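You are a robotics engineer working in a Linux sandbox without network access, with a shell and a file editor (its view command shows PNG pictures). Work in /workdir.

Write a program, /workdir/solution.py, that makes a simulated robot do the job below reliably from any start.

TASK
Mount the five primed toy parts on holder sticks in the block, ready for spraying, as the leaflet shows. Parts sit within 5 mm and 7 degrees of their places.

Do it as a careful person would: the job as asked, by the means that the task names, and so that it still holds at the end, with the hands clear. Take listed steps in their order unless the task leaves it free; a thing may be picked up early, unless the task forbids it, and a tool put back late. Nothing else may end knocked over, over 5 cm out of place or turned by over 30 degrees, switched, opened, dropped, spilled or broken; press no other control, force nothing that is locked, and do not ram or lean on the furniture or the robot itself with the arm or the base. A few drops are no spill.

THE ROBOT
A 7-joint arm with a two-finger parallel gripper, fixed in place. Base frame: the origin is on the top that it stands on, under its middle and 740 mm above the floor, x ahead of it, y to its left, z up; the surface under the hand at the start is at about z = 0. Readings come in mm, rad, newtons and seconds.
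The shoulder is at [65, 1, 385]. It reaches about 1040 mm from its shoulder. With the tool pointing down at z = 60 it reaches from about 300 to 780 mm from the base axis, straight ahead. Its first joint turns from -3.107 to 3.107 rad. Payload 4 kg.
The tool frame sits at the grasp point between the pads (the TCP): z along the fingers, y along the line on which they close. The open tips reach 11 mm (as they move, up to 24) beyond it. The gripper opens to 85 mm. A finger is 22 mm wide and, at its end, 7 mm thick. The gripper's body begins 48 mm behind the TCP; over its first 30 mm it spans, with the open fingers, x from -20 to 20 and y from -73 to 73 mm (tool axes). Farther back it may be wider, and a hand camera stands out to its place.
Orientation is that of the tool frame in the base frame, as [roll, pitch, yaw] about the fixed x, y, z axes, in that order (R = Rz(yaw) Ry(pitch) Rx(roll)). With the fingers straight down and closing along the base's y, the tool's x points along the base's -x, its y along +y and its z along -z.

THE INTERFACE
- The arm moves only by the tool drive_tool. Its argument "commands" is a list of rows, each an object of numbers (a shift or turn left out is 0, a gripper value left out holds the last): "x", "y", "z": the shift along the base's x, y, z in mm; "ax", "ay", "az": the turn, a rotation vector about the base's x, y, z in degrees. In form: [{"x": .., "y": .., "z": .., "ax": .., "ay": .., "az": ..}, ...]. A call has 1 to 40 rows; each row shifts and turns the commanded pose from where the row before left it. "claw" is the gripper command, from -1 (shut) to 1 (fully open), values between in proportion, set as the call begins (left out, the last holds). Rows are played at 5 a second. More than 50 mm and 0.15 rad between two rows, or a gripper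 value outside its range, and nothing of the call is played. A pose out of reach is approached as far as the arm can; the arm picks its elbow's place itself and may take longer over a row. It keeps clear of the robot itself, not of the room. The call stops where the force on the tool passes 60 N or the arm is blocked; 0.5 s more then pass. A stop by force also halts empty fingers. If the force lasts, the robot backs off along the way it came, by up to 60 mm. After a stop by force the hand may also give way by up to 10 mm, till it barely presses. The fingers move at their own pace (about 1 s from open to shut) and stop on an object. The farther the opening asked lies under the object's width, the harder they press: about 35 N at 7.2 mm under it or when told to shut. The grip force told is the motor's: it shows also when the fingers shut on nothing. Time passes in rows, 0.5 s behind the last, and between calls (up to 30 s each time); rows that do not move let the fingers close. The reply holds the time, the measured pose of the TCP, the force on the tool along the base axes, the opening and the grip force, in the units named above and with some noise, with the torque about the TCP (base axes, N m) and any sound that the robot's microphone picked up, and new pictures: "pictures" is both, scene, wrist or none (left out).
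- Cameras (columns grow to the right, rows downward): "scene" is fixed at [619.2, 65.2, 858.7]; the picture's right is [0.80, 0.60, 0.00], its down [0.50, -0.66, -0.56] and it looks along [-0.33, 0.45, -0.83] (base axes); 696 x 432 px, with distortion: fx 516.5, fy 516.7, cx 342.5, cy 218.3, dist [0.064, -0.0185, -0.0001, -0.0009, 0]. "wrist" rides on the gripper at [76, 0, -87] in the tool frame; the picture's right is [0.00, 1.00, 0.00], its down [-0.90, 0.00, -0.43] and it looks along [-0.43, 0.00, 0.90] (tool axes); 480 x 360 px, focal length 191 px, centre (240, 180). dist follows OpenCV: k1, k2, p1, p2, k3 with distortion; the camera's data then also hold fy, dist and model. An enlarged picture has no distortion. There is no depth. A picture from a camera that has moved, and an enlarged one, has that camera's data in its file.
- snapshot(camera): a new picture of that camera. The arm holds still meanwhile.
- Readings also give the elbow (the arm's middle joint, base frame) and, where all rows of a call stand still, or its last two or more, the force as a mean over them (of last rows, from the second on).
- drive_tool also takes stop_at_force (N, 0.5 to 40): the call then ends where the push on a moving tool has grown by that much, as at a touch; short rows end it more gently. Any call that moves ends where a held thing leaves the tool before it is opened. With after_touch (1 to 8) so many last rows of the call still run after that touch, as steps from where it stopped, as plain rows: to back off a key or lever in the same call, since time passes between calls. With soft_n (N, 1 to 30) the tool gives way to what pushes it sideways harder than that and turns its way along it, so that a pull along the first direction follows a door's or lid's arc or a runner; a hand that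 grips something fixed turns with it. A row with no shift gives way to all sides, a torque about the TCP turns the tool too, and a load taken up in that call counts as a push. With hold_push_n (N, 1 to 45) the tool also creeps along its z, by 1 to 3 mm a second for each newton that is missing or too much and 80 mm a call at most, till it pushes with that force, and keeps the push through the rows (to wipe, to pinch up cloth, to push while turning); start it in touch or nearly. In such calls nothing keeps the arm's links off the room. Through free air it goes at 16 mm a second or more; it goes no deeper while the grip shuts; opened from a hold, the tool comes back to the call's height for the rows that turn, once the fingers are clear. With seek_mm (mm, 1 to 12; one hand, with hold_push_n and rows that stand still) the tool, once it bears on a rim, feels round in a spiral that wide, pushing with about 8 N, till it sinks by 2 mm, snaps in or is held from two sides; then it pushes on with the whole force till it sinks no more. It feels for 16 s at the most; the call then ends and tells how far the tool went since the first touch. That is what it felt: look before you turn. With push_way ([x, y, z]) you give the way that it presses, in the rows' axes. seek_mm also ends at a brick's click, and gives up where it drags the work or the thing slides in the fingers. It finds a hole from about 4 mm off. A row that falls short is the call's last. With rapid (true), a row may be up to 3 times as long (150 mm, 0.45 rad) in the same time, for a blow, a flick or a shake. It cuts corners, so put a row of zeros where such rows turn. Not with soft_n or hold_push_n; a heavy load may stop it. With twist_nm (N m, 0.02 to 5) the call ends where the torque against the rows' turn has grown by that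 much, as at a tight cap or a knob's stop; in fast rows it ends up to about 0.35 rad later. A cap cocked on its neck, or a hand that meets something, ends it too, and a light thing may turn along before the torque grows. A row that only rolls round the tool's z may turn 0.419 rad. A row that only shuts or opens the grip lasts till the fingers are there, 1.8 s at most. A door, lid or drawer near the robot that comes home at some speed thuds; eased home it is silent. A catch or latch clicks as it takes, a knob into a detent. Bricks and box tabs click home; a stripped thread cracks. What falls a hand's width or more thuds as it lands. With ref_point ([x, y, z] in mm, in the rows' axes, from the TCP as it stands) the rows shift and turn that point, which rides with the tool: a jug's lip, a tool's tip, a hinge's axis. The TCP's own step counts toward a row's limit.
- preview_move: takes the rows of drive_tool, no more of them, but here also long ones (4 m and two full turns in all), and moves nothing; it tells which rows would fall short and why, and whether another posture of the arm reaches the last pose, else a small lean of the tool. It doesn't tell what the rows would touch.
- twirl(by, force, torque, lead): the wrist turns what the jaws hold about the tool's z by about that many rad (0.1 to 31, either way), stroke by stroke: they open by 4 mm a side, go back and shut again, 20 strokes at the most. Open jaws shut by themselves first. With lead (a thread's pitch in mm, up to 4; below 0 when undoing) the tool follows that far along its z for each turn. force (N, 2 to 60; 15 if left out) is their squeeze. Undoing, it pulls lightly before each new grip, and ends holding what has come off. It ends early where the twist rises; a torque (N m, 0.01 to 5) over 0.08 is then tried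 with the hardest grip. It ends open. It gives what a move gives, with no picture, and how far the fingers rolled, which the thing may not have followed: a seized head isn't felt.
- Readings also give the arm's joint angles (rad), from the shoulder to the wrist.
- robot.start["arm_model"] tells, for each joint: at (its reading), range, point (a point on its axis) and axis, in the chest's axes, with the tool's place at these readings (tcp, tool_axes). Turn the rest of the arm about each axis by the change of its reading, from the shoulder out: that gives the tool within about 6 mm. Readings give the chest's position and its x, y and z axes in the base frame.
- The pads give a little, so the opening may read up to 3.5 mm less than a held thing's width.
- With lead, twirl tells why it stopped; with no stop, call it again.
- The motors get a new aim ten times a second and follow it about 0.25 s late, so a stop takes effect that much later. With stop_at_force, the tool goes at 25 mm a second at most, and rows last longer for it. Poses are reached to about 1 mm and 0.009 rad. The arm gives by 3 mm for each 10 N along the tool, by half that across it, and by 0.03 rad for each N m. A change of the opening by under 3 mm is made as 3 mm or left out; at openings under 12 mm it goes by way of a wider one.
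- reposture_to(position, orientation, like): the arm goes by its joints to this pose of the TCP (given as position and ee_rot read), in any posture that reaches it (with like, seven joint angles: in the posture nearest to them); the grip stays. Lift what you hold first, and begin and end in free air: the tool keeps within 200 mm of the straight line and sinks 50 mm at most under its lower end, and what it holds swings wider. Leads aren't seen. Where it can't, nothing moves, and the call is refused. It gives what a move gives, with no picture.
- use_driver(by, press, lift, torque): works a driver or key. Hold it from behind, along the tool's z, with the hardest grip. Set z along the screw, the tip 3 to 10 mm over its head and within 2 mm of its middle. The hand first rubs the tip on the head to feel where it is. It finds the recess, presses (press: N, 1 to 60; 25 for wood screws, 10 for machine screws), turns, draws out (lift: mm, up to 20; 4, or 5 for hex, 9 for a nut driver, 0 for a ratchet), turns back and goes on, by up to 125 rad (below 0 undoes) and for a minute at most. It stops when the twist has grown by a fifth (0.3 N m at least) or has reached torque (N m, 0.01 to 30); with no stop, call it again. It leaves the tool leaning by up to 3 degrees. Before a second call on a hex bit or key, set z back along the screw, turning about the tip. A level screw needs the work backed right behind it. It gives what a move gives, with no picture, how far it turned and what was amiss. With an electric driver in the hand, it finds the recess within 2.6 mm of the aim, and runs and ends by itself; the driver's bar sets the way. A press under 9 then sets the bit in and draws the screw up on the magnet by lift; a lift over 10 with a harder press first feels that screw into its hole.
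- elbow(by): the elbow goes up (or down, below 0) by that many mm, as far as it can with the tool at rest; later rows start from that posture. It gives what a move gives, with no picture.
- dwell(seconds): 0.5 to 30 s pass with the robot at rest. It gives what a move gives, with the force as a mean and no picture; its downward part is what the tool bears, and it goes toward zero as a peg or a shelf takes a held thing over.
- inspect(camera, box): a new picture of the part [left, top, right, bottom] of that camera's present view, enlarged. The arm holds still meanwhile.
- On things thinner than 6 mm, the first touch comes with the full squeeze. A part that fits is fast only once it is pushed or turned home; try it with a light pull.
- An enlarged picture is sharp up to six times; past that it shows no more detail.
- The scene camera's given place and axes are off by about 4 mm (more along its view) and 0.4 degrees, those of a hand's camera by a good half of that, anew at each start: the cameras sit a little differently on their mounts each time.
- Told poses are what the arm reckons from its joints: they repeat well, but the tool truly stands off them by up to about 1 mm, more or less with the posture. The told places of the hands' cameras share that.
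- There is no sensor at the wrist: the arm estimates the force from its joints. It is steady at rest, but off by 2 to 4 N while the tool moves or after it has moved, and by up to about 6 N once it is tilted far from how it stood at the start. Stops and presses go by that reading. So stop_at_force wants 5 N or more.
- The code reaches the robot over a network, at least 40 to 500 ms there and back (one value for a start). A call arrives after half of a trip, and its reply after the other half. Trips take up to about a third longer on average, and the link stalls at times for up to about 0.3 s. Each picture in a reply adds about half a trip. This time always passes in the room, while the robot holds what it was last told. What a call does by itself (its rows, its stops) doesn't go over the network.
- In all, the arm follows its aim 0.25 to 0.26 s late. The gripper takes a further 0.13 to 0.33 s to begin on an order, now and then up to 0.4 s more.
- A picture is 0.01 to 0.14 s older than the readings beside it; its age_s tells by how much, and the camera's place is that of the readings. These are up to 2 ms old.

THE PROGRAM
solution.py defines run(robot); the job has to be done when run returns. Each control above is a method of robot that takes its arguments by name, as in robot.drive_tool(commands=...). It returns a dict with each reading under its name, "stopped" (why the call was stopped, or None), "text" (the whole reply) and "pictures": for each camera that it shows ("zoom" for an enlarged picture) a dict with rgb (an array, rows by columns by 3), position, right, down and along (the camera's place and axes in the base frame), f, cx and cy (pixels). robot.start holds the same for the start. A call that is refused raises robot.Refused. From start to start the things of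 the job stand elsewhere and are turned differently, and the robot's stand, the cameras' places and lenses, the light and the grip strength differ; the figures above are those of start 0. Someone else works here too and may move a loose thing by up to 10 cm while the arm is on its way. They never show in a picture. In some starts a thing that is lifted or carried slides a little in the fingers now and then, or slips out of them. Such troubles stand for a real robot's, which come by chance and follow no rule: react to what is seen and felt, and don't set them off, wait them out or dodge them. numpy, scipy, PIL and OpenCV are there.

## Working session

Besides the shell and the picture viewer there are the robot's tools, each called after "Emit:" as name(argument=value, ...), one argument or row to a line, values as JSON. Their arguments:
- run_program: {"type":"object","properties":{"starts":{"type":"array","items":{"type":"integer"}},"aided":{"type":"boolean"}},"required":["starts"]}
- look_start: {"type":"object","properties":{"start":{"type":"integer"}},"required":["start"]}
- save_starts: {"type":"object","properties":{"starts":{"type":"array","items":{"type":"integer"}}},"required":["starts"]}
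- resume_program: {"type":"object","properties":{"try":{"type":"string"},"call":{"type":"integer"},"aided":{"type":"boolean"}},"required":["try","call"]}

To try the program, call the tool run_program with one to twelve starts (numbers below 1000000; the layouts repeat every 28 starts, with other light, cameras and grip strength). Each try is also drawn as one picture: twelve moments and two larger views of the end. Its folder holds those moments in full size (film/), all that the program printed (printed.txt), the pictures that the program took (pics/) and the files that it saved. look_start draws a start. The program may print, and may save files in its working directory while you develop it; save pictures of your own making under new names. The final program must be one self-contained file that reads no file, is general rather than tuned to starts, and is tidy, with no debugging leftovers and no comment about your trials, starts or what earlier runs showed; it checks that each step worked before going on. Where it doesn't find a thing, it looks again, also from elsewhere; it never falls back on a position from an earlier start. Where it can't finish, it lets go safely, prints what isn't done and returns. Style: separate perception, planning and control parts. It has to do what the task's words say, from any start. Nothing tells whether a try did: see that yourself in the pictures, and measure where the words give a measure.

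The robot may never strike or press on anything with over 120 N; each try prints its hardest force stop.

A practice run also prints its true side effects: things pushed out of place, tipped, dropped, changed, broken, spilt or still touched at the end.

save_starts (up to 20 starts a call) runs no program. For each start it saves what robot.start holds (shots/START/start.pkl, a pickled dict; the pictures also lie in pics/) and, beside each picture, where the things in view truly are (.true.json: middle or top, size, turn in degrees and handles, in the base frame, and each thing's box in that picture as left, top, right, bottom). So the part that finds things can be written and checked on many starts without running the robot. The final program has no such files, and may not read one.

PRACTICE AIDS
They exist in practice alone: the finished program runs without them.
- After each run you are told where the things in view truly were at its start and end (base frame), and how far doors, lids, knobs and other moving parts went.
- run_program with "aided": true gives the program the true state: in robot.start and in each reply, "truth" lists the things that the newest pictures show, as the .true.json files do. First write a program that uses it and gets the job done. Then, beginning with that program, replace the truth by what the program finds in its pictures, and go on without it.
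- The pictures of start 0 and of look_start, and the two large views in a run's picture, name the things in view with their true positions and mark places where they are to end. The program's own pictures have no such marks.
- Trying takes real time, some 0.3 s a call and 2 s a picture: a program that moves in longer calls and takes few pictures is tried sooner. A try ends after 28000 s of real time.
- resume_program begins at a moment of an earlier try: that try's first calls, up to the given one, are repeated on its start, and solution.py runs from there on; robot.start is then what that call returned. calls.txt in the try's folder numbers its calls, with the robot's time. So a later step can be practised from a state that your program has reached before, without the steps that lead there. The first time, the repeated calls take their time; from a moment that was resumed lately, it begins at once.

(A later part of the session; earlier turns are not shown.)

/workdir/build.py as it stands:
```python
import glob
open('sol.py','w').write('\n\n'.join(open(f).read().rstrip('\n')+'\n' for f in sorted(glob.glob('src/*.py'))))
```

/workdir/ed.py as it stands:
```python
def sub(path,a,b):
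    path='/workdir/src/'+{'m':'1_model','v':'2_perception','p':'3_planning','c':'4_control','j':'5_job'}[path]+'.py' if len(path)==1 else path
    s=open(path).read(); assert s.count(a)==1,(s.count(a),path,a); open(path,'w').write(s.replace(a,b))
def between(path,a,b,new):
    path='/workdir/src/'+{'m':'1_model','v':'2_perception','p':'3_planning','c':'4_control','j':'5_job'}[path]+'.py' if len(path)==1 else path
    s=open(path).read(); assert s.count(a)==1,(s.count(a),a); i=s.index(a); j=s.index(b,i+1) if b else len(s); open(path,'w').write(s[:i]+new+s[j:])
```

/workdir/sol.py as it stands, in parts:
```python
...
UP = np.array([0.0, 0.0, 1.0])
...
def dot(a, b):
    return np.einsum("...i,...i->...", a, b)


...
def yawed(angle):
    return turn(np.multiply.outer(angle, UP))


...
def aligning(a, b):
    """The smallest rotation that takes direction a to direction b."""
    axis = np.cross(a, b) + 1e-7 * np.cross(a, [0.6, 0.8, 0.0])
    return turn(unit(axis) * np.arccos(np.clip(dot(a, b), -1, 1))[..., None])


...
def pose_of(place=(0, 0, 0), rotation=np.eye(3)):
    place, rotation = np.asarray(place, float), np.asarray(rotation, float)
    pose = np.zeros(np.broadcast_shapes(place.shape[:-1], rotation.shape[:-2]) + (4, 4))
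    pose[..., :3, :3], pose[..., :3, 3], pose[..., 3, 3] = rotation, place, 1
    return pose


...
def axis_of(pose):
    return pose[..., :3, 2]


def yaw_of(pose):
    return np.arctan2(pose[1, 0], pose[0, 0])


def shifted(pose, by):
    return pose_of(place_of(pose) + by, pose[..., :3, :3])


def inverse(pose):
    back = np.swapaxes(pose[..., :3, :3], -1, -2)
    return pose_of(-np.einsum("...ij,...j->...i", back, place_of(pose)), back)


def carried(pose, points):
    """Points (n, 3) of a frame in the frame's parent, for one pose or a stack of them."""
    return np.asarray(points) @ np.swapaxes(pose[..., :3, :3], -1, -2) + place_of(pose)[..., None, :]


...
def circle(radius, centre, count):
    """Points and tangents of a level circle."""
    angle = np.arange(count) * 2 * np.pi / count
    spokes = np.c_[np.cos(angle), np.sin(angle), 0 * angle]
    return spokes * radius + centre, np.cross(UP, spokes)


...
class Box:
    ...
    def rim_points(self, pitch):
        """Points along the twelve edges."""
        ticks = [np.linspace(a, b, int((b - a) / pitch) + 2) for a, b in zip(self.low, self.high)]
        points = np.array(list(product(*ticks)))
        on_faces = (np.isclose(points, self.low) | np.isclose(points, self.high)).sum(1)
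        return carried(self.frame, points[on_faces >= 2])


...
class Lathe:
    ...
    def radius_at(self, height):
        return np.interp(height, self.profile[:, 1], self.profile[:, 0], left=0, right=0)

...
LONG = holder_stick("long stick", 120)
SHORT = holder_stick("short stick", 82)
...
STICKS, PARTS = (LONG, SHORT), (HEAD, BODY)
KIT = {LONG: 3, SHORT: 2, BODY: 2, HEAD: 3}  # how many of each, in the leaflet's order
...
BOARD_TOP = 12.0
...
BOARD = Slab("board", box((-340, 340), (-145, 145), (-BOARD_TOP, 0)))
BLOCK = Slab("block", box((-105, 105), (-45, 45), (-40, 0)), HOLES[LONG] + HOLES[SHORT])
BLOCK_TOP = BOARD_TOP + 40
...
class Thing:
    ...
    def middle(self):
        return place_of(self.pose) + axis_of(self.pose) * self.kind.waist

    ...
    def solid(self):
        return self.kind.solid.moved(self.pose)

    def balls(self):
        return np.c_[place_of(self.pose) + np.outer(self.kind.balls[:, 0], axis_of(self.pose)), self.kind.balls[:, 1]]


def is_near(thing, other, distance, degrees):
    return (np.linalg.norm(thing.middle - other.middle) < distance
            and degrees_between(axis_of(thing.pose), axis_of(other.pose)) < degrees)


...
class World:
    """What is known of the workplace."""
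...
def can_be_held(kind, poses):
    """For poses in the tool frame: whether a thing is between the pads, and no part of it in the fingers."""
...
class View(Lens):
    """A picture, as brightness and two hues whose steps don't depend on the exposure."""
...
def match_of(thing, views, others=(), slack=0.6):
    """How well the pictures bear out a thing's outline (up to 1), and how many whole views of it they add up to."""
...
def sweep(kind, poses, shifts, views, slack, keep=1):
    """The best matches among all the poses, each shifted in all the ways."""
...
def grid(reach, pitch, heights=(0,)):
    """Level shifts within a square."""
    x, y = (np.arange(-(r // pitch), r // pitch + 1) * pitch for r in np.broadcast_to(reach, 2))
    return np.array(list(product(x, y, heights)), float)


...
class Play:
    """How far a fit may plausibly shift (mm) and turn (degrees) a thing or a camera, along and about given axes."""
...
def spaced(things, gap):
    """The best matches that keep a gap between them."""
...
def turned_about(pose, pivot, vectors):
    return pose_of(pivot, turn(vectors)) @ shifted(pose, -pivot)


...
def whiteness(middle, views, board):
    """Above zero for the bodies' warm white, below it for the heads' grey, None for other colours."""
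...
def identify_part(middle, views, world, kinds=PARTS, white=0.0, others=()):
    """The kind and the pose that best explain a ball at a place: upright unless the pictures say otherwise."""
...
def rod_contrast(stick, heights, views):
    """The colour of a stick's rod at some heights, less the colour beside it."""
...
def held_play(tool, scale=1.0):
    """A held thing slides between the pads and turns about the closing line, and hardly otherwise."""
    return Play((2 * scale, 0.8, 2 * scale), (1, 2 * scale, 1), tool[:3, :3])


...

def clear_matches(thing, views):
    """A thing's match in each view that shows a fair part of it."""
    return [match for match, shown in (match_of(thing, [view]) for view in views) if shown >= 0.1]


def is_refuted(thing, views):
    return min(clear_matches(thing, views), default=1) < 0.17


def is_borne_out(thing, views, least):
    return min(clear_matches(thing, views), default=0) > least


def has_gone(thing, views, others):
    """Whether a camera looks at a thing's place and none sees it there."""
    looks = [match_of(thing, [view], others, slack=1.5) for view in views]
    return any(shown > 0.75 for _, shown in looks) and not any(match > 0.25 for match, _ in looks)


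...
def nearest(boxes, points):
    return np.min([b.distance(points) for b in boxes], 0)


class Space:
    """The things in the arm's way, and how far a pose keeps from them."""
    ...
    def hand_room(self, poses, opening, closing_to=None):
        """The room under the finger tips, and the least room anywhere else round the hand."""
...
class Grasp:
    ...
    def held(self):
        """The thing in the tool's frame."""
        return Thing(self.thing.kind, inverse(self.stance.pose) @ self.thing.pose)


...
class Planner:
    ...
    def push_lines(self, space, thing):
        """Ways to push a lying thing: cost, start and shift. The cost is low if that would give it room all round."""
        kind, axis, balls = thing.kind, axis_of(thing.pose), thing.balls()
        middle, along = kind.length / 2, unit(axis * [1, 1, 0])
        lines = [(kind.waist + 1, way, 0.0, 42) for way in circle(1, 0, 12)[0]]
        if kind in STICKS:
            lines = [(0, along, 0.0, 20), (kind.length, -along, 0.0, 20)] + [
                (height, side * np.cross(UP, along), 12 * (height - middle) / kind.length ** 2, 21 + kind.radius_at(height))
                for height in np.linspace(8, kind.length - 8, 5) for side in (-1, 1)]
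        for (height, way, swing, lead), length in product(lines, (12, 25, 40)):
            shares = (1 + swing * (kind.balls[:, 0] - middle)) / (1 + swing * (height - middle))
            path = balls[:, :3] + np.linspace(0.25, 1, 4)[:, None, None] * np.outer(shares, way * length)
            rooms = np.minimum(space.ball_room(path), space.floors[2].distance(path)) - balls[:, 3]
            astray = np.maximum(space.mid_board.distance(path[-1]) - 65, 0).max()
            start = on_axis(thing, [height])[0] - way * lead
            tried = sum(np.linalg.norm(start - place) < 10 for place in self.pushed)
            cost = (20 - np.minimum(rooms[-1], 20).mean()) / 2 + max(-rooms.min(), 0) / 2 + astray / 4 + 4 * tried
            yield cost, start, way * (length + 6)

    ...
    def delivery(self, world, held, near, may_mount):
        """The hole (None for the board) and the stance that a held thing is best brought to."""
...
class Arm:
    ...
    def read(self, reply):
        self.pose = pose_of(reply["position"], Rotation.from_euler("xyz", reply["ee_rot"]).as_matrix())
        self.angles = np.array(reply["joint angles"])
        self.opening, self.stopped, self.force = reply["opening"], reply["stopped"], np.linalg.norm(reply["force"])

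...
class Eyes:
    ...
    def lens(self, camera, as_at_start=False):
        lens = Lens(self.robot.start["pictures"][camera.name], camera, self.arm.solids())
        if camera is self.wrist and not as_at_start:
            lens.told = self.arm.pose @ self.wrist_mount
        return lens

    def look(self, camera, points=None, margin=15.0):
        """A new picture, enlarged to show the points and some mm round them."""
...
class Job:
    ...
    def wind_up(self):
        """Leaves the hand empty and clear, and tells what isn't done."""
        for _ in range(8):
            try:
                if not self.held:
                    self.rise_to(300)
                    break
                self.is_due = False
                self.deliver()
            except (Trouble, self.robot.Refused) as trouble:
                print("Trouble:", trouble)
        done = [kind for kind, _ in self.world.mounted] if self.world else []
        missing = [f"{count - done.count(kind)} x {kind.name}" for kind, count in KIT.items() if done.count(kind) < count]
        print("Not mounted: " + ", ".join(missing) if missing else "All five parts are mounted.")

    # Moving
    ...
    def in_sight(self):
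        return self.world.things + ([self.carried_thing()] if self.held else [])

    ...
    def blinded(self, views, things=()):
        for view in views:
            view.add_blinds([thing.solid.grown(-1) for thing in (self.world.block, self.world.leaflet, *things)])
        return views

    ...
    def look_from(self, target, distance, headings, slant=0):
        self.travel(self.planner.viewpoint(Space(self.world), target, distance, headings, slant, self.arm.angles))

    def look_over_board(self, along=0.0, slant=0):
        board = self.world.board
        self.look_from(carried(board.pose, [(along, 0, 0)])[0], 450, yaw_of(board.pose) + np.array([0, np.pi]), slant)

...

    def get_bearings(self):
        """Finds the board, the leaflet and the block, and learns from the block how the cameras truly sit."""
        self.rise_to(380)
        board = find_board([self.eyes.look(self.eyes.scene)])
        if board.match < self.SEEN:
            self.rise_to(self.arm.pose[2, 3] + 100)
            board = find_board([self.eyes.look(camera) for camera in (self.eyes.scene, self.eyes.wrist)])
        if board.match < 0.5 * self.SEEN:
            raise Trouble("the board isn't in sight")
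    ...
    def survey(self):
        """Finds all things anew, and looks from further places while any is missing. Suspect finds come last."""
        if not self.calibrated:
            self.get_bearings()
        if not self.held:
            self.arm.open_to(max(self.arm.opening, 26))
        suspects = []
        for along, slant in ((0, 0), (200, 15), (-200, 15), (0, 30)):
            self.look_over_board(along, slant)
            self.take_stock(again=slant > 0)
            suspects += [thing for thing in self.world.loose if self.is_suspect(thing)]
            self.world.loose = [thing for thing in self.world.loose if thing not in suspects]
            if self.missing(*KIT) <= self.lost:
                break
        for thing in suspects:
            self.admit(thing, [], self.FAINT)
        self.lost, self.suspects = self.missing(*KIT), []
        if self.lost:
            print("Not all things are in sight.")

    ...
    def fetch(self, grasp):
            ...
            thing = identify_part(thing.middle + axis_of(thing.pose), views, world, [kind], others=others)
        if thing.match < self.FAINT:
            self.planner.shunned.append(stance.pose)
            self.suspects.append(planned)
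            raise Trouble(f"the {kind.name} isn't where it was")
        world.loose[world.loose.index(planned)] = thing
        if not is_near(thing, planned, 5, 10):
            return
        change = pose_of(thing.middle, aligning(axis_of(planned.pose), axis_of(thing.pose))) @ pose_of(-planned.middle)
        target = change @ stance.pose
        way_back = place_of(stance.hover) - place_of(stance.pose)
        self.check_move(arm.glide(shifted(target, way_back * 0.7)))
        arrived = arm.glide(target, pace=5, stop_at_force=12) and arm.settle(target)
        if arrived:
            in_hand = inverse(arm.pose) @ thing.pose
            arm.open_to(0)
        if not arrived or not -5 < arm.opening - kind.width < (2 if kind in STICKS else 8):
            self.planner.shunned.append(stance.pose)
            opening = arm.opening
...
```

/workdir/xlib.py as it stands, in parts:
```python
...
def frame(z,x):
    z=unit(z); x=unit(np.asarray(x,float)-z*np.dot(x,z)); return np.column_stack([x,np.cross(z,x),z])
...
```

```bash
cd /workdir; sed -n 147,205p runs/031_start11/log.txt | cut -c1-260; echo; sed -n 1,6p runs/031_start14/log.txt | cut -c1-400; sed -n 27,40p runs/031_start14/log.txt | cut -c1-260; echo; sed -n 165,259p runs/031_start18/log.txt | cut -c1-260
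```

```text
  416 fetch short@[488.  121.4  21.5]t84.5m0.34s4.0 open 26.0 due True held [40.  0. 39.] [-0.9  -0.   -0.43]
  421    #225 drive_tool t403 [382.4, 387.1, 360.1] open 26.1 F [0.0, -0.4, 0.2]  
  423   travel cost 2.2 tilt 20 [ 0.26  0.73 -0.01  2.27  0.06 -0.2  -0.01]
  425     gone? False short@[488.  121.4  21.5]t84.5m0.34s4.0 [[0.31, 1.0], [0.31, 0.89]] o072_gone
  426     follow short@[487.4 119.9  19.7]t85.1m0.55s1.9 moved [-0.6 -1.5 -1.7] 0.9deg per view [[0.56, 1.0], [0.54, 0.89]] o073_follow
  431    #236 drive_tool t418 [474.0, 115.8, 38.7] open 7.5 F [-2.4, -0.9, 0.7]  
  436     find_held short@[467.2 139.8  86.1]t85.7m0.62s0.6 moved [-0.2 -0.  -0.8] 0.6deg per view [[0.56, 0.32], [0.68, 0.3]] o074_find_held
  436 mount 0 
  445   travel cost 1.6 tilt 65 [ 0.25  1.3  -0.01  1.09 -0.83  1.61 -0.59]
  448     find_held short@[429.6 353.1 118.7]t0.7m0.64s1.1 moved [-0.4  0.9 -0.5] 0.5deg per view [[0.62, 0.34], [0.65, 0.78]] o075_find_held
  448     joint short@[429.4 353.1 118.7]t0.7m0.65s1.1 d[-0.1  0.1  0. ]0.1 | block@[408.  385.6  51.6]t0.1m0.57s1.0 d[-0.7 -0.3 -0.7]0.2 | scene d[ 0.2 -0.2  0.1]0.0 o076_joint
  451     find_held short@[429.1 349.8  96.7]t0.4m0.50s1.1 moved [ 0.2  0.2 -0. ] 0.2deg per view [[0.6, 0.33], [0.47, 0.8]] o077_find_held
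  451     joint short@[429.  349.8  96.7]t0.4m0.52s1.1 d[-0.1  0.   0. ]0.0 | block@[408.  385.6  51.9]t0.2m0.62s1.0 d[ 0.1 -0.   0.2]0.0 | scene d[ 0.1 -0.2  0. ]0.0 o078_joint
  460   push True foot-seat [-0.   0.1  0. ] F [0.6, 1.5, 1.6]
  463     find_held short@[429.2 350.2  64.3]t0.3m0.50s0.7 moved [ 0.3  0.  -0.1] 0.2deg per view [[0.15, 0.12], [0.55, 0.56]] o079_find_held
  471     find_held short@[430.  350.   96.8]t1.0m0.49s1.1 moved [ 0.2  0.3 -0.1] 0.8deg per view [[0.55, 0.36], [0.46, 0.78]] o080_find_held
  471     joint short@[429.6 350.1  96.9]t0.9m0.48s1.1 d[-0.2  0.2  0.1]0.2 | block@[407.1 385.6  52. ]t0.2m0.61s0.9 d[-0.9  0.   0.2]0.3 | scene d[ 0.3 -0.4  0.1]0.0 o081_joint
  481   push True foot-seat [ 0.5 -0.1 -0.3] F [-0.1, 0.2, -0.2]
  485     find_held short@[429.  349.6  64.3]t1.1m0.50s0.7 moved [ 0.3 -0.3 -0. ] 1.1deg per view [[0.1, 0.11], [0.55, 0.58]] o082_find_held
  491     find_held short@[428.9 350.   96.5]t0.3m0.49s1.1 moved [ 0.4 -0.2  0. ] 0.3deg per view [[0.57, 0.33], [0.46, 0.77]] o083_find_held
  492     joint short@[428.7 350.   96.5]t0.5m0.50s1.1 d[-0.1  0.1  0. ]0.3 | block@[407.  385.5  51.9]t0.2m0.60s0.9 d[-0.1 -0.2 -0.1]0.1 | scene d[ 0.2 -0.3  0.1]0.0 o084_joint
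  498    #276 drive_tool t465 [442.4, 338.6, 104.4] open 7.5 F [0.9, -1.4, 15.5]  
  498   push False foot-seat [-1.3  2.1 24.8] F [0.9, -1.4, 15.5]
  501 PRINT Trouble: the short stick doesn't go onto its seat
  501 survey
  506   travel cost 0.5 tilt 12 [ 1.    0.41  0.02  1.5   0.19  1.11 -1.08]
  509   board [-0.1  0.1  0. ] 0.79 o085_stock.pkl
  511     follow long @[387.5 456.5 102.4]t0.2m0.58s1.6 moved [-0.2  0.   0.7] 0.2deg per view [[0.47, 0.79], [0.7, 0.81]] o086_follow
  511   book long stick 2 True [-0.2  0.   0.7] 0.2
  511     follow long @[385.5 386.2 102.2]t0.2m0.67s0.8 moved [-0.2 -0.3  0.3] 0.2deg per view [[0.13, 0.79], [0.67, 0.81]] o087_follow
  511   book long stick 1 True [-0.2 -0.3  0.3] 0.2
  511     follow long @[383.6 316.7 102.9]t0.1m0.54s1.6 moved [-0.1  0.1  0.8] 0.1deg per view [[0.42, 0.82], [0.67, 0.81]] o088_follow
  511   book long stick 0 True [-0.1  0.1  0.8] 0.1
  511     follow short@[430.9 419.9  64.6]t0.5m0.50s1.6 moved [ 0.2 -0.3  0.8] 0.5deg per view [[0.49, 0.81], [0.5, 0.75]] o089_follow
  511   book short stick 1 True [ 0.2 -0.3  0.8] 0.5
  511     follow head@[522.6 602.7  28.2]t0.6m0.65s4.0 moved [-0.1  0.1  0.1] 0.1deg per view [[0.0, 0.0], [0.0, 0.0], [0.68, 1.0], [0.63, 1.0], [0.68, 1.0], [0.63, 1.0]] o090_follow
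  511     follow head@[449.9 580.1  27.8]t0.6m0.62s4.0 moved [-0.   0.   0.1] 0.1deg per view [[0.0, 0.0], [0.0, 0.0], [0.61, 1.0], [0.64, 1.0], [0.6, 1.0], [0.64, 1.0]] o091_follow
  511     follow head@[444.3 680.7  28.7]t0.4m0.63s3.0 moved [-0.  -0.   0.1] 0.2deg per view [[0.0, 0.0], [0.0, 0.0], [0.85, 0.27], [0.62, 0.76], [0.57, 1.0], [0.63, 1.0]] o092_follow
  512     follow body@[526.5 459.5  29.9]t0.2m0.60s4.0 moved [0.  0.1 0.2] 0.2deg per view [[0.0, 0.0], [0.0, 0.0], [0.54, 1.0], [0.64, 1.0], [0.57, 1.0], [0.64, 1.0]] o093_follow
  512     follow body@[333.3 610.9  29.1]t0.8m0.66s4.0 moved [0.1 0.1 0.3] 0.3deg per view [[0.0, 0.0], [0.0, 0.0], [0.66, 1.0], [0.69, 1.0], [0.64, 1.0], [0.67, 1.0]] o094_follow
  512   stock ['head@[522.6 602.7  28.2]t0.6m0.65s4.0', 'head@[449.9 580.1  27.8]t0.6m0.62s4.0', 'head@[444.3 680.7  28.7]t0.4m0.63s3.0', 'body@[526.5 459.5  29.9]t0.2m0.60s4.0', 'body@[333.3 610.9  29.1]t0.8m0.66s4.0'] [('long ', 2), ('long ', 1), ('long ', 0
  512 examine_held
  518   travel cost 0.4 tilt 85 [ 1.35  1.03  0.01  1.65  1.26  1.62 -0.35]
  520     find_held short@[459.8 326.9 285.8]t47.6m0.58s1.2 moved [-0.1  0.4  0.7] 0.4deg per view [[0.68, 0.33], [0.55, 0.84]] o096_find_held
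  520 mount 0 
  531   travel cost 3.5 tilt 65 [ 0.26  1.31 -0.    1.08 -0.83  1.63 -0.59]
  534     find_held short@[429.  351.7 118.3]t0.1m0.60s1.2 moved [ 0.5  0.3 -0.7] 0.3deg per view [[0.52, 0.38], [0.64, 0.78]] o097_find_held
  534     joint short@[428.6 351.8 118.3]t0.2m0.63s1.2 d[-0.4  0.2  0.1]0.1 | block@[406.8 385.5  51.8]t0.2m0.58s0.9 d[-0.9 -0.4 -0.1]0.1 | scene d[ 0.4 -0.3  0.1]0.0 o098_joint
  536     find_held short@[428.3 349.9  96.5]t0.2m0.52s1.1 moved [0.4 0.3 0.3] 0.3deg per view [[0.59, 0.33], [0.49, 0.77]] o099_find_held
  536     joint short@[428.1 350.   96.6]t0.2m0.52s1.1 d[-0.2  0.1  0.1]0.0 | block@[406.9 385.4  51.7]t0.2m0.61s0.9 d[ 0.1 -0.  -0. ]0.0 | scene d[ 0.3 -0.2  0. ]0.0 o100_joint
  543   push True foot-seat [-0.1  0.5  0.3] F [0.8, 0.1, 0.8]
  547     find_held short@[428.1 349.9  64.7]t0.1m0.45s0.7 moved [ 0.3 -0.3  0.1] 0.2deg per view [[0.04, 0.11], [0.53, 0.55]] o101_find_held
  552     find_held short@[428.  349.9  96.7]t0.4m0.52s1.1 moved [ 0.6 -0.1 -0.1] 0.7deg per view [[0.58, 0.34], [0.49, 0.78]] o102_find_held
  552     joint short@[428.  349.8  96.7]t0.5m0.50s1.1 d[ 0. -0.  0.]0.2 | block@[406.8 385.4  52. ]t0.2m0.60s1.0 d[-0.1 -0.1  0.3]0.2 | scene d[-0.  -0.3  0.1]0.0 o103_joint
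  562   push True foot-seat [ 0.6 -0.3 -0.4] F [2.2, -0.2, 0.6]
  563     find_held short@[428.  349.4  64.2]t0.6m0.52s0.6 moved [ 0.  -0.1  0. ] 0.9deg per view [[0.03, 0.09], [0.59, 0.56]] o104_find_held
  566    #319 drive_tool t517 [442.4, 335.9, 79.9] open 25.5 F [2.1, 0.8, 1.7]  
  569     follow short@[427.8 349.6  64.3]t0.2m0.58s1.5 moved [ 0.2 -0.1  0.2] 0.2deg per view [[0.52, 0.76], [0.63, 0.75]] o105_follow
  569   book short stick 0 True [ 0.2 -0.1  0.2] 0.2

    0 survey
    0 get_bearings
    0    #1 drive_tool t1 [35.2, 458.9, 345.1] open 85.1 F [1.2, -1.1, 0.5] stopped in row 2: the arm was blocked (arm near the robot's body); the 
   14     find_board board@[390.1 467.6  10. ]t0.1m0.80s0.8  o001_find_board
   21   travel cost 0.4 tilt 12 [ 1.17  0.53  0.02  1.32  0.2   1.22 -1.24]
   22     joint board@[397.7 467.5  12. ]t0.0m0.79s0.8 d[0. 0. 0.]0.0 | scene d[-1.4  0.2 -5.5]0.3 o002_joint
  160     identify_part head@[330.2 745.4  28.1]t0.0m0.62s4.5  o011_identify_part
  163     identify_part body@[271.3 584.1  28.8]t0.0m0.58s5.0  o012_identify_part
  163   stock ['short@[348.  279.4  25.3]t89.3m0.40s4.0', 'long @[300.8 242.5  27.6]t92.3m0.43s4.2', 'long @[492.1 236.9  26. ]t91.6m0.49s3.9', 'short@[445.  276.3  26.8]t93.3m0.45s4.0', 'head@[413.6 621.2  27.8]t0.0m0.61s5.0', 'head@[484.4 501.3  27.9]t0.0m0.
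  166 fetch long @[492.1 236.9  26. ]t91.6m0.49s3.9 open 26.0 due True held [53.  0. 52.] [-0.83  0.   -0.55]
  168    #35 drive_tool t117 [340.3, 466.9, 360.3] open 25.7 F [0.1, 0.4, 1.1]  
  172   travel cost 0.9 tilt 35 [ 0.14  0.9  -0.01  1.92  1.87 -0.62 -0.57]
  174     follow long @[490.2 237.1  22. ]t91.2m0.55s1.9 moved [-1.9  0.2 -4. ] 0.5deg per view [[0.46, 0.94], [0.63, 0.94]] o014_follow
  180    #45 drive_tool t131 [491.2, 238.8, 37.6] open 26.1 F [-2.5, -3.7, 10.5]  
  180   UNSETTLED (array([-0.9 ,  0.59, -1.26]), array([-0., -0., -0.])) 11.410083259994206 [ 0.11  1.04 -0.05  1.88  1.75 -0.56 -0.41]
  183    #46 drive_tool t133 [490.9, 238.7, 37.6] open 32.7 F [-0.9, -0.3, 1.5]  
  184 PRINT Trouble: the grip on the long stick failed at an opening of 26 mm
  184 survey
  184    #48 drive_tool t135 [489.9, 240.4, 88.2] open 32.7 F [0.6, -1.0, -0.4]  
  187   travel cost 0.7 tilt 12 [ 1.13  0.53 -0.02  1.32  0.22  1.22 -1.24]

  575    #330 drive_tool t499 [538.1, 432.7, 156.3] open 58.0 F [-3.0, 1.1, 1.1]  
  578     follow head@[537.3 432.2 145.3]t0.6m0.58s1.8 moved [-1.   0.3  0.3] 0.6deg per view [[0.58, 1.0], [0.58, 0.8]] o080_follow
  578   book head 0 True [-1.   0.3  0.3] 0.6
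  579 fetch head@[444.7 570.2  27.6]t0.0m0.64s4.8 open 58.0 due True held [-3.  0. 28.] [ 0.17  0.   -0.98]
  580    #334 drive_tool t504 [538.2, 433.3, 216.1] open 58.0 F [-1.3, 0.8, 0.3]  
  582   travel cost 0.2 tilt 10 [ 1.    1.1   0.01  1.07  0.04  0.81 -0.24]
  585     follow head@[446.6 570.2  28.2]t0.0m0.70s1.6 moved [1.9 0.  0.5] 0.0deg per view [[0.83, 1.0], [0.45, 0.56]] o081_follow
  586     identify_part head@[446.6 570.2  28.2]t0.0m0.69s1.6  o082_identify_part
  593    #346 drive_tool t518 [445.5, 568.3, 39.5] open 44.4 F [0.7, -0.2, 1.2]  
  600     find_held head@[447.4 569.2  94.2]t0.3m0.65s1.0 moved [ 1.  -0.9 -0.9] 0.3deg per view [[0.69, 0.86], [0.15, 0.11]] o083_find_held
  600   DOUBT
  600 examine_held
  606    #353 REFUSED reposture_to it found no way there; nothing moved
  608    #355 REFUSED reposture_to it found no way there; nothing moved
  612   travel cost 1.3 tilt 110 [-0.64  1.34 -0.32  1.97 -1.52  1.6   0.15]
  615     find_held head@[549.  123.5 299.9]t119.4m0.55s1.7 moved [0.7 0.4 0.4] 3.1deg per view [[0.41, 0.84], [0.7, 0.84]] o084_find_held
  615 mount 1 
  624   travel cost 0.7 tilt 10 [ 0.61  0.73 -0.04  1.45 -0.04  0.8   0.72]
  628     find_held head@[525.4 364.6 202.3]t1.5m0.47s1.4 moved [0.7 0.5 1.9] 1.5deg per view [[0.4, 0.84], [0.58, 0.57]] o085_find_held
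  628     joint head@[525.9 364.1 201. ]t2.1m0.66s1.3 d[ 0.7 -0.5 -1.4]0.9 | block@[503.9 367.8  51.2]t0.2m0.56s0.5 d[ 0.3  0.5 -0.1]0.1 | scene d[-0.7  0.7  0.1]0.0 | long @[525.4 363.  101.7]t0.2m0.51s1.2 d[ 0.1 -0.6 -0.1]0.5 o086_joint
  632     find_held head@[525.2 363.1 171.2]t0.8m0.56s1.2 moved [ 0.1 -0.4  0.4] 0.7deg per view [[0.56, 0.82], [0.58, 0.42]] o087_find_held
  632     joint head@[525.4 362.9 170.6]t0.9m0.66s1.3 d[ 0.3 -0.  -0.6]0.4 | block@[503.5 368.1  51.3]t0.2m0.60s0.4 d[-0.4  0.3  0.1]0.1 | scene d[-0.2  0.6  0. ]0.0 | long @[525.1 363.4 101.7]t0.2m0.54s0.8 d[-0.4  0.3 -0.1]0.0 o088_joint
  639   push True foot-seat [-0.2 -0.2 -0. ] F [-1.6, -0.3, 0.2]
  642     find_held head@[524.8 364.  146.2]t0.4m0.63s1.2 moved [0.  0.3 0.5] 0.1deg per view [[0.64, 0.83], [0.6, 0.39]] o089_find_held
  644    #378 drive_tool t562 [523.8, 362.1, 157.5] open 57.6 F [-1.5, -0.4, 0.5]  
  646     follow head@[522.8 365.2 146.5]t1.0m0.74s2.0 moved [-2.2  1.4  1.3] 1.0deg per view [[0.74, 1.0], [0.75, 1.0]] o090_follow
  646   book head 1 True [-2.2  1.4  1.3] 1.0
  647 fetch head@[518.2 532.4  27.6]t0.0m0.67s4.8 open 58.0 due True held [ 0.  0. 26.] [ 0.  0. -1.]
  648    #382 drive_tool t566 [522.4, 357.6, 217.1] open 57.6 F [-1.2, 0.6, 0.2]  
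  650   travel cost 0.7 tilt 0 [ 0.85  1.29 -0.04  0.61  0.03  1.25  0.7 ]
  652     follow head@[519.9 532.4  28.2]t0.4m0.63s1.4 moved [1.7 0.  0.7] 0.4deg per view [[0.77, 1.0], [0.29, 0.4]] o091_follow
  653     identify_part head@[519.9 532.4  28.2]t0.0m0.62s1.4  o092_identify_part
  659    #393 drive_tool t581 [519.8, 532.5, 38.5] open 43.2 F [-0.9, 0.2, 0.4]  
  665     find_held head@[460.2 531.3  95. ]t0.2m0.66s0.9 moved [ 0.3 -0.4 -0.8] 0.2deg per view [[0.7, 0.75], [0.38, 0.16]] o093_find_held
  665 mount 2 
  669   travel cost 0.2 tilt 0 [ 0.56  0.72 -0.02  1.45  0.01  0.96  0.81]
  673     find_held head@[510.8 296.1 200.6]t0.2m0.56s1.0 moved [-0.2  0.  -0.4] 0.1deg per view [[0.64, 0.75], [0.25, 0.21]] o094_find_held
  673     joint head@[510.8 296.  200.5]t0.5m0.70s0.9 d[ 0.  -0.  -0.1]0.4 | block@[503.4 367.8  50.9]t0.2m0.66s0.4 d[-0.  -0.3 -0.4]0.1 | scene d[-0.   0.7  0.2]0.0 | long @[511.4 294.7 101.6]t0.2m0.70s1.4 d[-0.5 -0.2  0. ]0.4 o095_joint
  678     find_held head@[511.1 294.5 170.7]t0.3m0.67s0.9 moved [-0.3 -0.2  0.1] 0.2deg per view [[0.65, 0.74], [0.54, 0.15]] o096_find_held
  678     joint head@[511.1 294.5 170.7]t0.2m0.71s0.9 d[ 0.  0. -0.]0.1 | block@[503.1 367.4  50.8]t0.2m0.74s0.4 d[-0.3 -0.4 -0.1]0.0 | scene d[ 0.1  0.3 -0. ]0.0 | long @[511.2 294.4 101.5]t0.3m0.73s1.0 d[-0.1  0.  -0.1]0.2 o097_joint
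  685   push True foot-seat [ 0.1 -0.  -0.2] F [-1.6, 0.7, 1.4]
  688     find_held head@[511.8 294.8 146.3]t0.3m0.70s0.9 moved [0.5 0.3 1. ] 0.3deg per view [[0.72, 0.76], [0.37, 0.12]] o098_find_held
  691    #414 drive_tool t606 [511.5, 295.4, 156.9] open 58.0 F [-1.6, 0.7, 1.4]  
  694     follow head@[511.3 295.5 146.7]t0.2m0.76s2.0 moved [0.  1.  1.7] 0.2deg per view [[0.72, 1.0], [0.8, 1.0]] o099_follow
  694   book head 2 True [0.  1.  1.7] 0.2
  694 survey
  694    #418 drive_tool t610 [511.3, 295.1, 216.8] open 58.0 F [-1.4, 0.1, 1.5]  
  698   travel cost 0.4 tilt 12 [ 0.88  0.28 -0.    1.7   0.2   1.03 -0.96]
  701   board [ 0.1 -0.   0. ] 0.81 o100_stock.pkl
  702     follow body@[486.8 406.8 109.5]t0.6m0.69s1.9 moved [-0.8  0.7  1.8] 0.6deg per view [[0.78, 1.0], [0.49, 1.0]] o101_follow
  702   book body 0 True [-0.8  0.7  1.8] 0.6
  702     follow body@[474.7 338.3 109.6]t0.6m0.69s1.9 moved [0.4 1.  1.6] 0.6deg per view [[0.76, 1.0], [0.51, 1.0]] o102_follow
  702   book body 1 True [0.4 1.  1.6] 0.6
  702     follow head@[536.9 432.7 146.3]t0.7m0.58s2.0 moved [-0.6  0.6  1.8] 0.7deg per view [[0.51, 1.0], [0.66, 1.0]] o103_follow
  702   book head 0 True [-0.6  0.6  1.8] 0.7
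  702     follow head@[522.4 366.5 146.3]t1.1m0.63s2.0 moved [-1.8  3.1  1.5] 1.1deg per view [[0.67, 1.0], [0.58, 1.0]] o104_follow
  702 PRINT A head sits askew.
  702   book head 1 False [-1.8  3.1  1.5] 1.1
  702     follow head@[510.8 295.5 146.3]t0.8m0.62s2.0 moved [-0.1  0.9  1.3] 0.8deg per view [[0.64, 1.0], [0.59, 1.0]] o105_follow
  702   book head 2 True [-0.1  0.9  1.3] 0.8
  703   stock ['head@[522.4 366.5 146.3]t1.1m0.63s2.0'] [('long ', 0), ('long ', 1), ('long ', 2), ('short', 0), ('short', 1), ('body', 0), ('body', 1), ('head', 0), ('head', 2)] o106_found
  704 fetch head@[522.4 366.5 146.3]t1.1m0.63s2.0 open 58.0 due True held [ 6. -0. 23.] [-0.36  0.01 -0.93]
  705    #429 drive_tool t623 [383.7, 313.1, 360.6] open 58.0 F [-0.8, -0.5, 1.0]  
  706   travel cost 0.5 tilt 20 [ 0.52  0.73  0.01  1.53 -0.46  0.74 -1.84]
  709     follow head@[522.7 366.  146. ]t1.3m0.75s2.0 moved [ 0.3 -0.5 -0.3] 0.3deg per view [[0.72, 1.0], [0.78, 0.98]] o107_follow
  715    #440 drive_tool t637 [522.2, 364.0, 154.3] open 44.8 F [-1.3, -0.8, 1.2]  
  722     find_held head@[440.9 424.5 212.9]t1.2m0.64s1.4 moved [-1.  -0.7 -0.3] 0.4deg per view [[0.63, 0.81], [0.64, 0.63]] o108_find_held
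  722 mount 1 
  724   travel cost 0.3 tilt 20 [ 0.5   0.74  0.    1.52 -0.46  0.75 -1.84]
  728     find_held head@[524.3 365.1 200.3]t0.2m0.57s1.4 moved [0.2 0.7 1.2] 0.3deg per view [[0.58, 0.72], [0.57, 0.73]] o109_find_held
  728     joint head@[524.3 366.  199.9]t0.5m0.61s1.5 d[ 0.1  0.8 -0.5]0.4 | block@[503.4 369.   51.4]t0.2m0.62s0.6 d[0.8 1.5 0.6]0.1 | scene d[ 0.4  0.9 -0.2]0.0 | long @[524.2 364.1 101.3]t0.4m0.53s1.5 d[0.3 1.1 0.6]0.4 o110_joint
  732     find_held head@[524.3 363.3 170. ]t0.1m0.67s1.5 moved [-0.  -1.  -0.9] 0.2deg per view [[0.62, 0.79], [0.72, 0.71]] o111_find_held
  732     joint head@[524.3 363.9 169.8]t0.1m0.68s1.5 d[-0.   0.6 -0.2]0.1 | block@[503.1 368.6  51.5]t0.2m0.59s0.4 d[-0.3 -0.4  0.1]0.0 | scene d[ 0.4  0.5 -0.1]0.0 | long @[524.  363.8 101.5]t0.6m0.53s1.0 d[-0.3  0.1  0.1]0.3 o112_joint
  739   push True foot-seat [-0.  -0.3  0.4] F [-0.3, -1.1, 1.0]
  742     find_held head@[524.8 363.7 146.5]t0.3m0.73s1.5 moved [ 0.1 -0.4  0.1] 0.2deg per view [[0.72, 0.79], [0.74, 0.75]] o113_find_held
  745    #460 drive_tool t660 [525.2, 361.5, 155.3] open 58.0 F [-0.7, -1.2, 1.4]  
  747     follow head@[525.1 363.3 145.9]t0.2m0.80s2.0 moved [ 0.4 -1.   0.5] 0.2deg per view [[0.79, 1.0], [0.8, 1.0]] o114_follow
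  747   book head 1 True [ 0.4 -1.   0.5] 0.2
  747 survey
  748    #464 drive_tool t664 [524.6, 350.6, 214.7] open 58.0 F [-1.2, -0.3, 2.2]  
  750   travel cost 0.3 tilt 12 [ 0.84  0.28 -0.05  1.7   0.21  1.02 -0.98]
  753   board [-0.1 -0.1  0. ] 0.75 o115_stock.pkl
  754     follow body@[486.7 406.7 109.4]t0.6m0.70s1.9 moved [-0.9  0.3  1. ] 0.6deg per view [[0.78, 1.0], [0.5, 1.0]] o116_follow
  754   book body 0 True [-0.9  0.3  1. ] 0.6
  754     follow body@[474.7 338.3 109.5]t0.7m0.69s1.9 moved [0.4 0.6 0.8] 0.7deg per view [[0.75, 1.0], [0.53, 1.0]] o117_follow
  754   book body 1 True [0.4 0.6 0.8] 0.7
  754     follow head@[536.8 432.7 146.3]t0.6m0.56s2.0 moved [-0.7  0.3  1.1] 0.6deg per view [[0.51, 1.0], [0.6, 1.0]] o118_follow
  754   book head 0 True [-0.7  0.3  1.1] 0.6
  754     follow head@[524.9 363.8 146.3]t0.4m0.60s2.0 moved [0.7 0.1 0.9] 0.4deg per view [[0.56, 1.0], [0.65, 1.0]] o119_follow
  754   book head 1 True [0.7 0.1 0.9] 0.4
  754     follow head@[511.5 295.1 146.2]t0.8m0.61s2.0 moved [0.6 0.1 0.6] 0.8deg per view [[0.58, 1.0], [0.65, 1.0]] o120_follow
  754   book head 2 True [0.6 0.1 0.6] 0.8
  755   stock [] [('long ', 0), ('long ', 1), ('long ', 2), ('short', 0), ('short', 1), ('body', 0), ('body', 1), ('head', 0), ('head', 1), ('head', 2)] o121_found
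  755 wind_up
  755 PRINT All five parts are mounted.
```

```bash
cd /workdir; rm -rf src_bak6; cp -r src src_bak6; cat ed.py; sed -n 260,283p src/3_planning.py; awk 'length>120{print FILENAME":"FNR": "length}' src/*.py | wc -l; awk 'length>120{print FILENAME":"FNR": "$0}' src/*.py
```

```text
def sub(path,a,b):
    path='/workdir/src/'+{'m':'1_model','v':'2_perception','p':'3_planning','c':'4_control','j':'5_job'}[path]+'.py' if len(path)==1 else path
    s=open(path).read(); assert s.count(a)==1,(s.count(a),path,a); open(path,'w').write(s.replace(a,b))
def between(path,a,b,new):
    path='/workdir/src/'+{'m':'1_model','v':'2_perception','p':'3_planning','c':'4_control','j':'5_job'}[path]+'.py' if len(path)==1 else path
    s=open(path).read(); assert s.count(a)==1,(s.count(a),a); i=s.index(a); j=s.index(b,i+1) if b else len(s); open(path,'w').write(s[:i]+new+s[j:])
    @staticmethod
    def grip_heights(kind, tight):
        if kind in PARTS:
            return [kind.waist]
        return np.arange(3, kind.length - 28, 5) if tight else kind.waist + np.array([-24, -12, -6, -3, 0, 3, 7])

    @staticmethod
    def grip_depth(world, kind, at, opening):
        """How far beyond the TCP the gripped spot lies when the fingers reach as deep as the floor lets them."""
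        fingers, _ = hand_boxes(opening, kind.width)
        corners = carried(at, np.vstack([b.rim_points(100) for b in fingers]))
        too_low = world.floor_at(corners) + (2.0 if kind in STICKS else 3.5) - corners[..., 2]
        return np.maximum(too_low.max(-1) / -axis_of(at)[:, 2], 8.0)

    @staticmethod
    def shallow_cost(kind, depth, rotation, axis):
        """The cost of holding a thing near the rim of the pads."""
        inside = finger_reach(kind.width) - depth
        if kind in PARTS:
            return np.where(inside > 3, np.maximum(10 - inside, 0) / 5, np.inf)
        across = abs(rotation[..., 2] @ axis)
        corner = inside * np.sqrt(1 - across ** 2) + 11 * across
        return np.where(corner > 4.5, np.maximum(11 - corner, 0) / 2.5, np.inf)

26
src/2_perception.py:123:         return steps[:, 1:-1][best] + np.clip(between, -1, 1) * pitch[:, 0], peaks[best] ** 2 / (peaks[best] ** 2 + 6e-4)
src/2_perception.py:261:             slope[:, bodies.index(thing)] = np.c_[normals, np.cross(points - thing.middle, normals)] @ plays[thing].basis
src/2_perception.py:339:     coarse, fine = (turned_about(part.pose, centre, np.radians(grid(30, pitch)) @ part.pose[:3, :3].T) for pitch in (5, 1))
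src/2_perception.py:371:     guesses = spaced(sweep(BLOCK, pose_of(rotation=turns), places[np.argsort(-red_share)[:400]], views, 4, keep=30), 15)[:3]
src/2_perception.py:449:     """Places on the board and the table round it that are redder than the board, as a cork is, and not yet explained."""
src/2_perception.py:522:     """A lying stick with its cork at a place, taken as a long and as a short one, each with a bonus if it fits better."""
src/2_perception.py:543:     end, rest = (rod_contrast(long, np.arange(4, 32, 3) + begin, views) for begin in (0, LONG.length - SHORT.length + 16))
src/2_perception.py:554:         near = (floors == BLOCK_TOP) if tilt == kind.lying_tilt else (floors < BLOCK_TOP) & (distances < 50 * abs(np.tan(tilt)) + 10)
src/2_perception.py:608:             if evidence > to_beat and is_borne_out(guess, views, 0.25) and can_be_held(kind, inverse(tool) @ guess.pose):
src/3_planning.py:112:             room = np.minimum(room, (nearest(boxes, carried(inverse(poses), self.balls[:, :3])) - self.balls[:, 3]).min(-1))
src/3_planning.py:123:         return (np.linalg.norm(points[..., None, :] - self.balls[:, :3], axis=-1) - self.balls[:, 3]).min(-1, initial=1e3)
src/3_planning.py:220:         facing = abs(dot(sight, rotations[:, :, 1])) if held.kind in STICKS else -dot(sight, rotations @ axis_of(held.pose))
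src/3_planning.py:291:                 (height, side * np.cross(UP, along), 12 * (height - middle) / kind.length ** 2, 21 + kind.radius_at(height))
src/3_planning.py:486:         """The shift that lifts a load and, where there is room, takes it in from the edges, though not over the block."""
src/4_control.py:31:         """Goes to a pose nearby and corrects what is left, unless it touches something. Returns whether it got there."""
src/4_control.py:90:                 reply = self.robot.inspect(camera=camera.name, box=np.round([*corner, *corner + size]).astype(int).tolist())
src/5_job.py:85:         missing = [f"{count - done.count(kind)} x {kind.name}" for kind, count in KIT.items() if done.count(kind) < count]
src/5_job.py:153:         self.look_from(carried(board.pose, [(0, 220 * side, 60)])[0], 450, yaw_of(board.pose) + np.array([0, np.pi]), 15)
src/5_job.py:165:         world = self.world = World(Thing(BOARD, pose_of(board.middle * [1, 1, 0] + UP * BOARD_TOP, yawed(yaw_of(board.pose)))))
src/5_job.py:211:         """Checks what was known, then looks for the rest. Looking again, it keeps hidden finds and takes fainter ones."""
src/5_job.py:271:                 close = self.blinded([self.eyes.look(self.eyes.scene, middle[None], 45)], world.mounted.values()) + views
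src/5_job.py:272:                 yield identify_part(middle, close, world, kinds, whiteness(middle, views, world.board), self.in_sight()), 0
src/5_job.py:307:         views = self.blinded([self.eyes.look(self.eyes.wrist), self.eyes.look(self.eyes.scene, self.world.board.solid.rim_points(700))])
src/5_job.py:372:         self.in_doubt = is_refuted(thing, views) or not (is_near(thing, expected, 8, 10) or is_borne_out(thing, views[1:], self.SEEN))
src/5_job.py:388:         hole, stance = self.planner.delivery(self.world, self.held, self.arm.angles, self.is_due and self.deliveries <= 3)
src/5_job.py:425:         plays = {thing: held_play(arm.pose), block: Play((2, 2, 0.7), (0.1, 0.1, 0.5)), views[1].camera: Play((1, 1, 1), (0, 0, 0))}
```

```bash
cd /workdir; cat > e8.py <<'E'
from ed import *
# fixes
between('v','def clear_matches','def is_refuted','''def clear_matches(thing, views):
    """A thing's match in each view that shows a fair part of it, also by the measure of the best view."""
    looks = [match_of(thing, [view]) for view in views]
    fair = max([0.1] + [0.25 * shown for _, shown in looks])
    return [match for match, shown in looks if shown >= fair]


''')
sub('p','''    @staticmethod
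    def grip_heights(kind, tight):''','''    @staticmethod
    def adjusted(world, grasp, thing):
        """A grasp's tool pose for its thing found a little off, with the finger tips still clear of the floor."""
        planned = grasp.thing
        change = pose_of(thing.middle, aligning(axis_of(planned.pose), axis_of(thing.pose))) @ pose_of(-planned.middle)
        pose = change @ grasp.stance.pose
        return shifted(pose, UP * max(1 - Space(world).hand_room(pose, grasp.opening, thing.kind.width)[0], 0))

    @staticmethod
    def grip_heights(kind, tight):''')
sub('j','''        change = pose_of(thing.middle, aligning(axis_of(planned.pose), axis_of(thing.pose))) @ pose_of(-planned.middle)
        target = change @ stance.pose
''','''        target = self.planner.adjusted(world, grasp, thing)
''')
# tidy
sub('v','''        return steps[:, 1:-1][best] + np.clip(between, -1, 1) * pitch[:, 0], peaks[best] ** 2 / (peaks[best] ** 2 + 6e-4)''',
'''        clarity = peaks[best] ** 2 / (peaks[best] ** 2 + 6e-4)
        return steps[:, 1:-1][best] + np.clip(between, -1, 1) * pitch[:, 0], clarity''')
sub('v','''            slope[:, bodies.index(thing)] = np.c_[normals, np.cross(points - thing.middle, normals)] @ plays[thing].basis
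''','''            twist = np.c_[normals, np.cross(points - thing.middle, normals)]
            slope[:, bodies.index(thing)] = twist @ plays[thing].basis
''')
sub('v','''    coarse, fine = (turned_about(part.pose, centre, np.radians(grid(30, pitch)) @ part.pose[:3, :3].T) for pitch in (5, 1))
''','''    coarse, fine = (turned_about(part.pose, centre, np.radians(grid(30, pitch)) @ part.pose[:3, :3].T)
                    for pitch in (5, 1))
''')
sub('v','''    guesses = spaced(sweep(BLOCK, pose_of(rotation=turns), places[np.argsort(-red_share)[:400]], views, 4, keep=30), 15)[:3]
''','''    reddest = places[np.argsort(-red_share)[:400]]
    guesses = spaced(sweep(BLOCK, pose_of(rotation=turns), reddest, views, 4, keep=30), 15)[:3]
''')
sub('v','that are redder than the board, as a cork is, and not yet explained."""','that are as red as a cork, and aren\'t yet explained."""')
sub('v','"""A lying stick with its cork at a place, taken as a long and as a short one, each with a bonus if it fits better."""','"""A lying stick with its cork at a place, as a long and as a short one, with a bonus for the likelier."""')
sub('v','''    end, rest = (rod_contrast(long, np.arange(4, 32, 3) + begin, views) for begin in (0, LONG.length - SHORT.length + 16))
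''','''    heights = np.arange(4, 32, 3)
    end, rest = (rod_contrast(long, heights + begin, views) for begin in (0, LONG.length - SHORT.length + 16))
''')
sub('v','''        near = (floors == BLOCK_TOP) if tilt == kind.lying_tilt else (floors < BLOCK_TOP) & (distances < 50 * abs(np.tan(tilt)) + 10)
''','''        beside = (floors < BLOCK_TOP) & (distances < 50 * abs(np.tan(tilt)) + 10)
        near = (floors == BLOCK_TOP) if tilt == kind.lying_tilt else beside
''')
sub('v','''            if evidence > to_beat and is_borne_out(guess, views, 0.25) and can_be_held(kind, inverse(tool) @ guess.pose):
''','''            if (evidence > to_beat and is_borne_out(guess, views, 0.25)
                    and can_be_held(kind, inverse(tool) @ guess.pose)):
''')
sub('p','''            room = np.minimum(room, (nearest(boxes, carried(inverse(poses), self.balls[:, :3])) - self.balls[:, 3]).min(-1))
''','''            centres = carried(inverse(poses), self.balls[:, :3])
            room = np.minimum(room, (nearest(boxes, centres) - self.balls[:, 3]).min(-1))
''')
sub('p','''        return (np.linalg.norm(points[..., None, :] - self.balls[:, :3], axis=-1) - self.balls[:, 3]).min(-1, initial=1e3)
''','''        distances = np.linalg.norm(points[..., None, :] - self.balls[:, :3], axis=-1)
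        return (distances - self.balls[:, 3]).min(-1, initial=1e3)
''')
sub('p','''        facing = abs(dot(sight, rotations[:, :, 1])) if held.kind in STICKS else -dot(sight, rotations @ axis_of(held.pose))
''','''        side_on, foot_on = abs(dot(sight, rotations[:, :, 1])), -dot(sight, rotations @ axis_of(held.pose))
        facing = side_on if held.kind in STICKS else foot_on
''')
between('p','''        lines = [(kind.waist + 1, way, 0.0, 42)''','''            shares = (1 + swing''','''        lines = [(kind.waist + 1, way, 0.0, 42) for way in circle(1, 0, 12)[0]]  # height, way, swing and run-up
        if kind in STICKS:
            lines = [(0, along, 0.0, 20), (kind.length, -along, 0.0, 20)]
            for height, side in product(np.linspace(8, kind.length - 8, 5), (-1, 1)):
                swing = 12 * (height - middle) / kind.length ** 2
                lines.append((height, side * np.cross(UP, along), swing, 21 + kind.radius_at(height)))
        for (height, way, swing, lead), length in product(lines, (12, 25, 40)):
''')
sub('p','"""The shift that lifts a load and, where there is room, takes it in from the edges, though not over the block."""','"""The shift that lifts a load and, given room, takes it in from the edges, though not over the block."""')
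sub('c','"""Goes to a pose nearby and corrects what is left, unless it touches something. Returns whether it got there."""','"""Goes to a pose nearby and corrects what is left, but not against a touch. Returns whether it got there."""')
sub('c','''                reply = self.robot.inspect(camera=camera.name, box=np.round([*corner, *corner + size]).astype(int).tolist())
                return View(reply["pictures"]["zoom"], camera, lens.blinds)
''','''                window = np.round([*corner, *corner + size]).astype(int).tolist()
                return View(self.robot.inspect(camera=camera.name, box=window)["pictures"]["zoom"], camera, lens.blinds)
''')
sub('j','''        done = [kind for kind, _ in self.world.mounted] if self.world else []
        missing = [f"{count - done.count(kind)} x {kind.name}" for kind, count in KIT.items() if done.count(kind) < count]
        print("Not mounted: " + ", ".join(missing) if missing else "All five parts are mounted.")
''','''        done = Counter(kind for kind, _ in self.world.mounted) if self.world else Counter()
        left = [f"{count} x {kind.name}" for kind, count in (Counter(KIT) - done).items()]
        print("Not mounted: " + ", ".join(left) if left else "All five parts are mounted.")
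''')
between('j','    def look_over_board','    def get_bearings','''    def look_over_board(self, target=(0, 0, 0), slant=0):
        """Takes the hand camera to where it overlooks a place, given in the board's frame."""
        board = self.world.board
        self.look_from(carried(board.pose, [target])[0], 450, yaw_of(board.pose) + np.array([0, np.pi]), slant)

    def look_aside(self, side):
        self.look_over_board((0, 220 * side, 60), 15)
        return self.eyes.look(self.eyes.wrist)

''')
sub('j','self.look_over_board(along, slant)','self.look_over_board((along, 0, 0), slant)')
sub('j','''        world = self.world = World(Thing(BOARD, pose_of(board.middle * [1, 1, 0] + UP * BOARD_TOP, yawed(yaw_of(board.pose)))))
''','''        level = pose_of(board.middle * [1, 1, 0] + UP * BOARD_TOP, yawed(yaw_of(board.pose)))
        world = self.world = World(Thing(BOARD, level))
''')
sub('j','"""Checks what was known, then looks for the rest. Looking again, it keeps hidden finds and takes fainter ones."""','"""Checks what was known, then seeks the rest. Looking again, it keeps hidden finds and takes fainter ones."""')
sub('j','''                close = self.blinded([self.eyes.look(self.eyes.scene, middle[None], 45)], world.mounted.values()) + views
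                yield identify_part(middle, close, world, kinds, whiteness(middle, views, world.board), self.in_sight()), 0
''','''                close = self.blinded([self.eyes.look(self.eyes.scene, middle[None], 45)], world.mounted.values())
                white = whiteness(middle, views, world.board)
                yield identify_part(middle, close + views, world, kinds, white, self.in_sight()), 0
''')
sub('j','''        views = self.blinded([self.eyes.look(self.eyes.wrist), self.eyes.look(self.eyes.scene, self.world.board.solid.rim_points(700))])
        others = self.in_sight()
        gone = [thing for thing in self.world.loose + [self.world.block] if has_gone(thing, views, others)]
''','''        world, eyes = self.world, self.eyes
        views = self.blinded([eyes.look(eyes.wrist), eyes.look(eyes.scene, world.board.solid.rim_points(700))])
        gone = [thing for thing in world.loose + [world.block] if has_gone(thing, views, self.in_sight())]
''')
sub('j','''        self.in_doubt = is_refuted(thing, views) or not (is_near(thing, expected, 8, 10) or is_borne_out(thing, views[1:], self.SEEN))
''','''        is_credible = is_near(thing, expected, 8, 10) or is_borne_out(thing, views[1:], self.SEEN)
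        self.in_doubt = is_refuted(thing, views) or not is_credible
''')
sub('j','''        hole, stance = self.planner.delivery(self.world, self.held, self.arm.angles, self.is_due and self.deliveries <= 3)
''','''        may_mount = self.is_due and self.deliveries <= 3
        hole, stance = self.planner.delivery(self.world, self.held, self.arm.angles, may_mount)
''')
sub('j','''        plays = {thing: held_play(arm.pose), block: Play((2, 2, 0.7), (0.1, 0.1, 0.5)), views[1].camera: Play((1, 1, 1), (0, 0, 0))}
''','''        plays = {thing: held_play(arm.pose), block: Play((2, 2, 0.7), (0.1, 0.1, 0.5)),
                 views[1].camera: Play((1, 1, 1), (0, 0, 0))}
''')
E
python3 e8.py && python3 build.py && awk 'length>120{print FILENAME":"FNR": "$0}' src/*.py
cat > unused.py <<'E'
import ast,re,sys
s=open('sol.py').read(); t=ast.parse(s)
names=set()
for n in ast.walk(t):
    if isinstance(n,(ast.FunctionDef,ast.ClassDef)): names.add(n.name)
    if isinstance(n,ast.Name) and isinstance(n.ctx,ast.Store): names.add(n.id)
    if isinstance(n,ast.Attribute) and isinstance(n.ctx,ast.Store): names.add(n.attr)
    if isinstance(n,ast.alias): names.add((n.asname or n.name).split('.')[0])
    if isinstance(n,ast.arg): names.add(n.arg)
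for k in sorted(names):
    if len(re.findall(r'\b'+k+r'\b',s))<2: print('unused',k)
import builtins
loads={n.id for n in ast.walk(t) if isinstance(n,ast.Name) and isinstance(n.ctx,ast.Load)}
print('undefined',loads-names-set(dir(builtins)))
for f in ast.walk(t):
    if isinstance(f,ast.FunctionDef):
        st={n.id for n in ast.walk(f) if isinstance(n,ast.Name) and isinstance(n.ctx,ast.Store)}|{a.arg for a in f.args.args}
        ld={n.id for n in ast.walk(f) if isinstance(n,ast.Name) and isinstance(n.ctx,ast.Load)}
        if st-ld-{'_','self'}: print(f.name,st-ld-{'_','self'})
E
python3 unused.py
```

```text
undefined {'trouble'}
```

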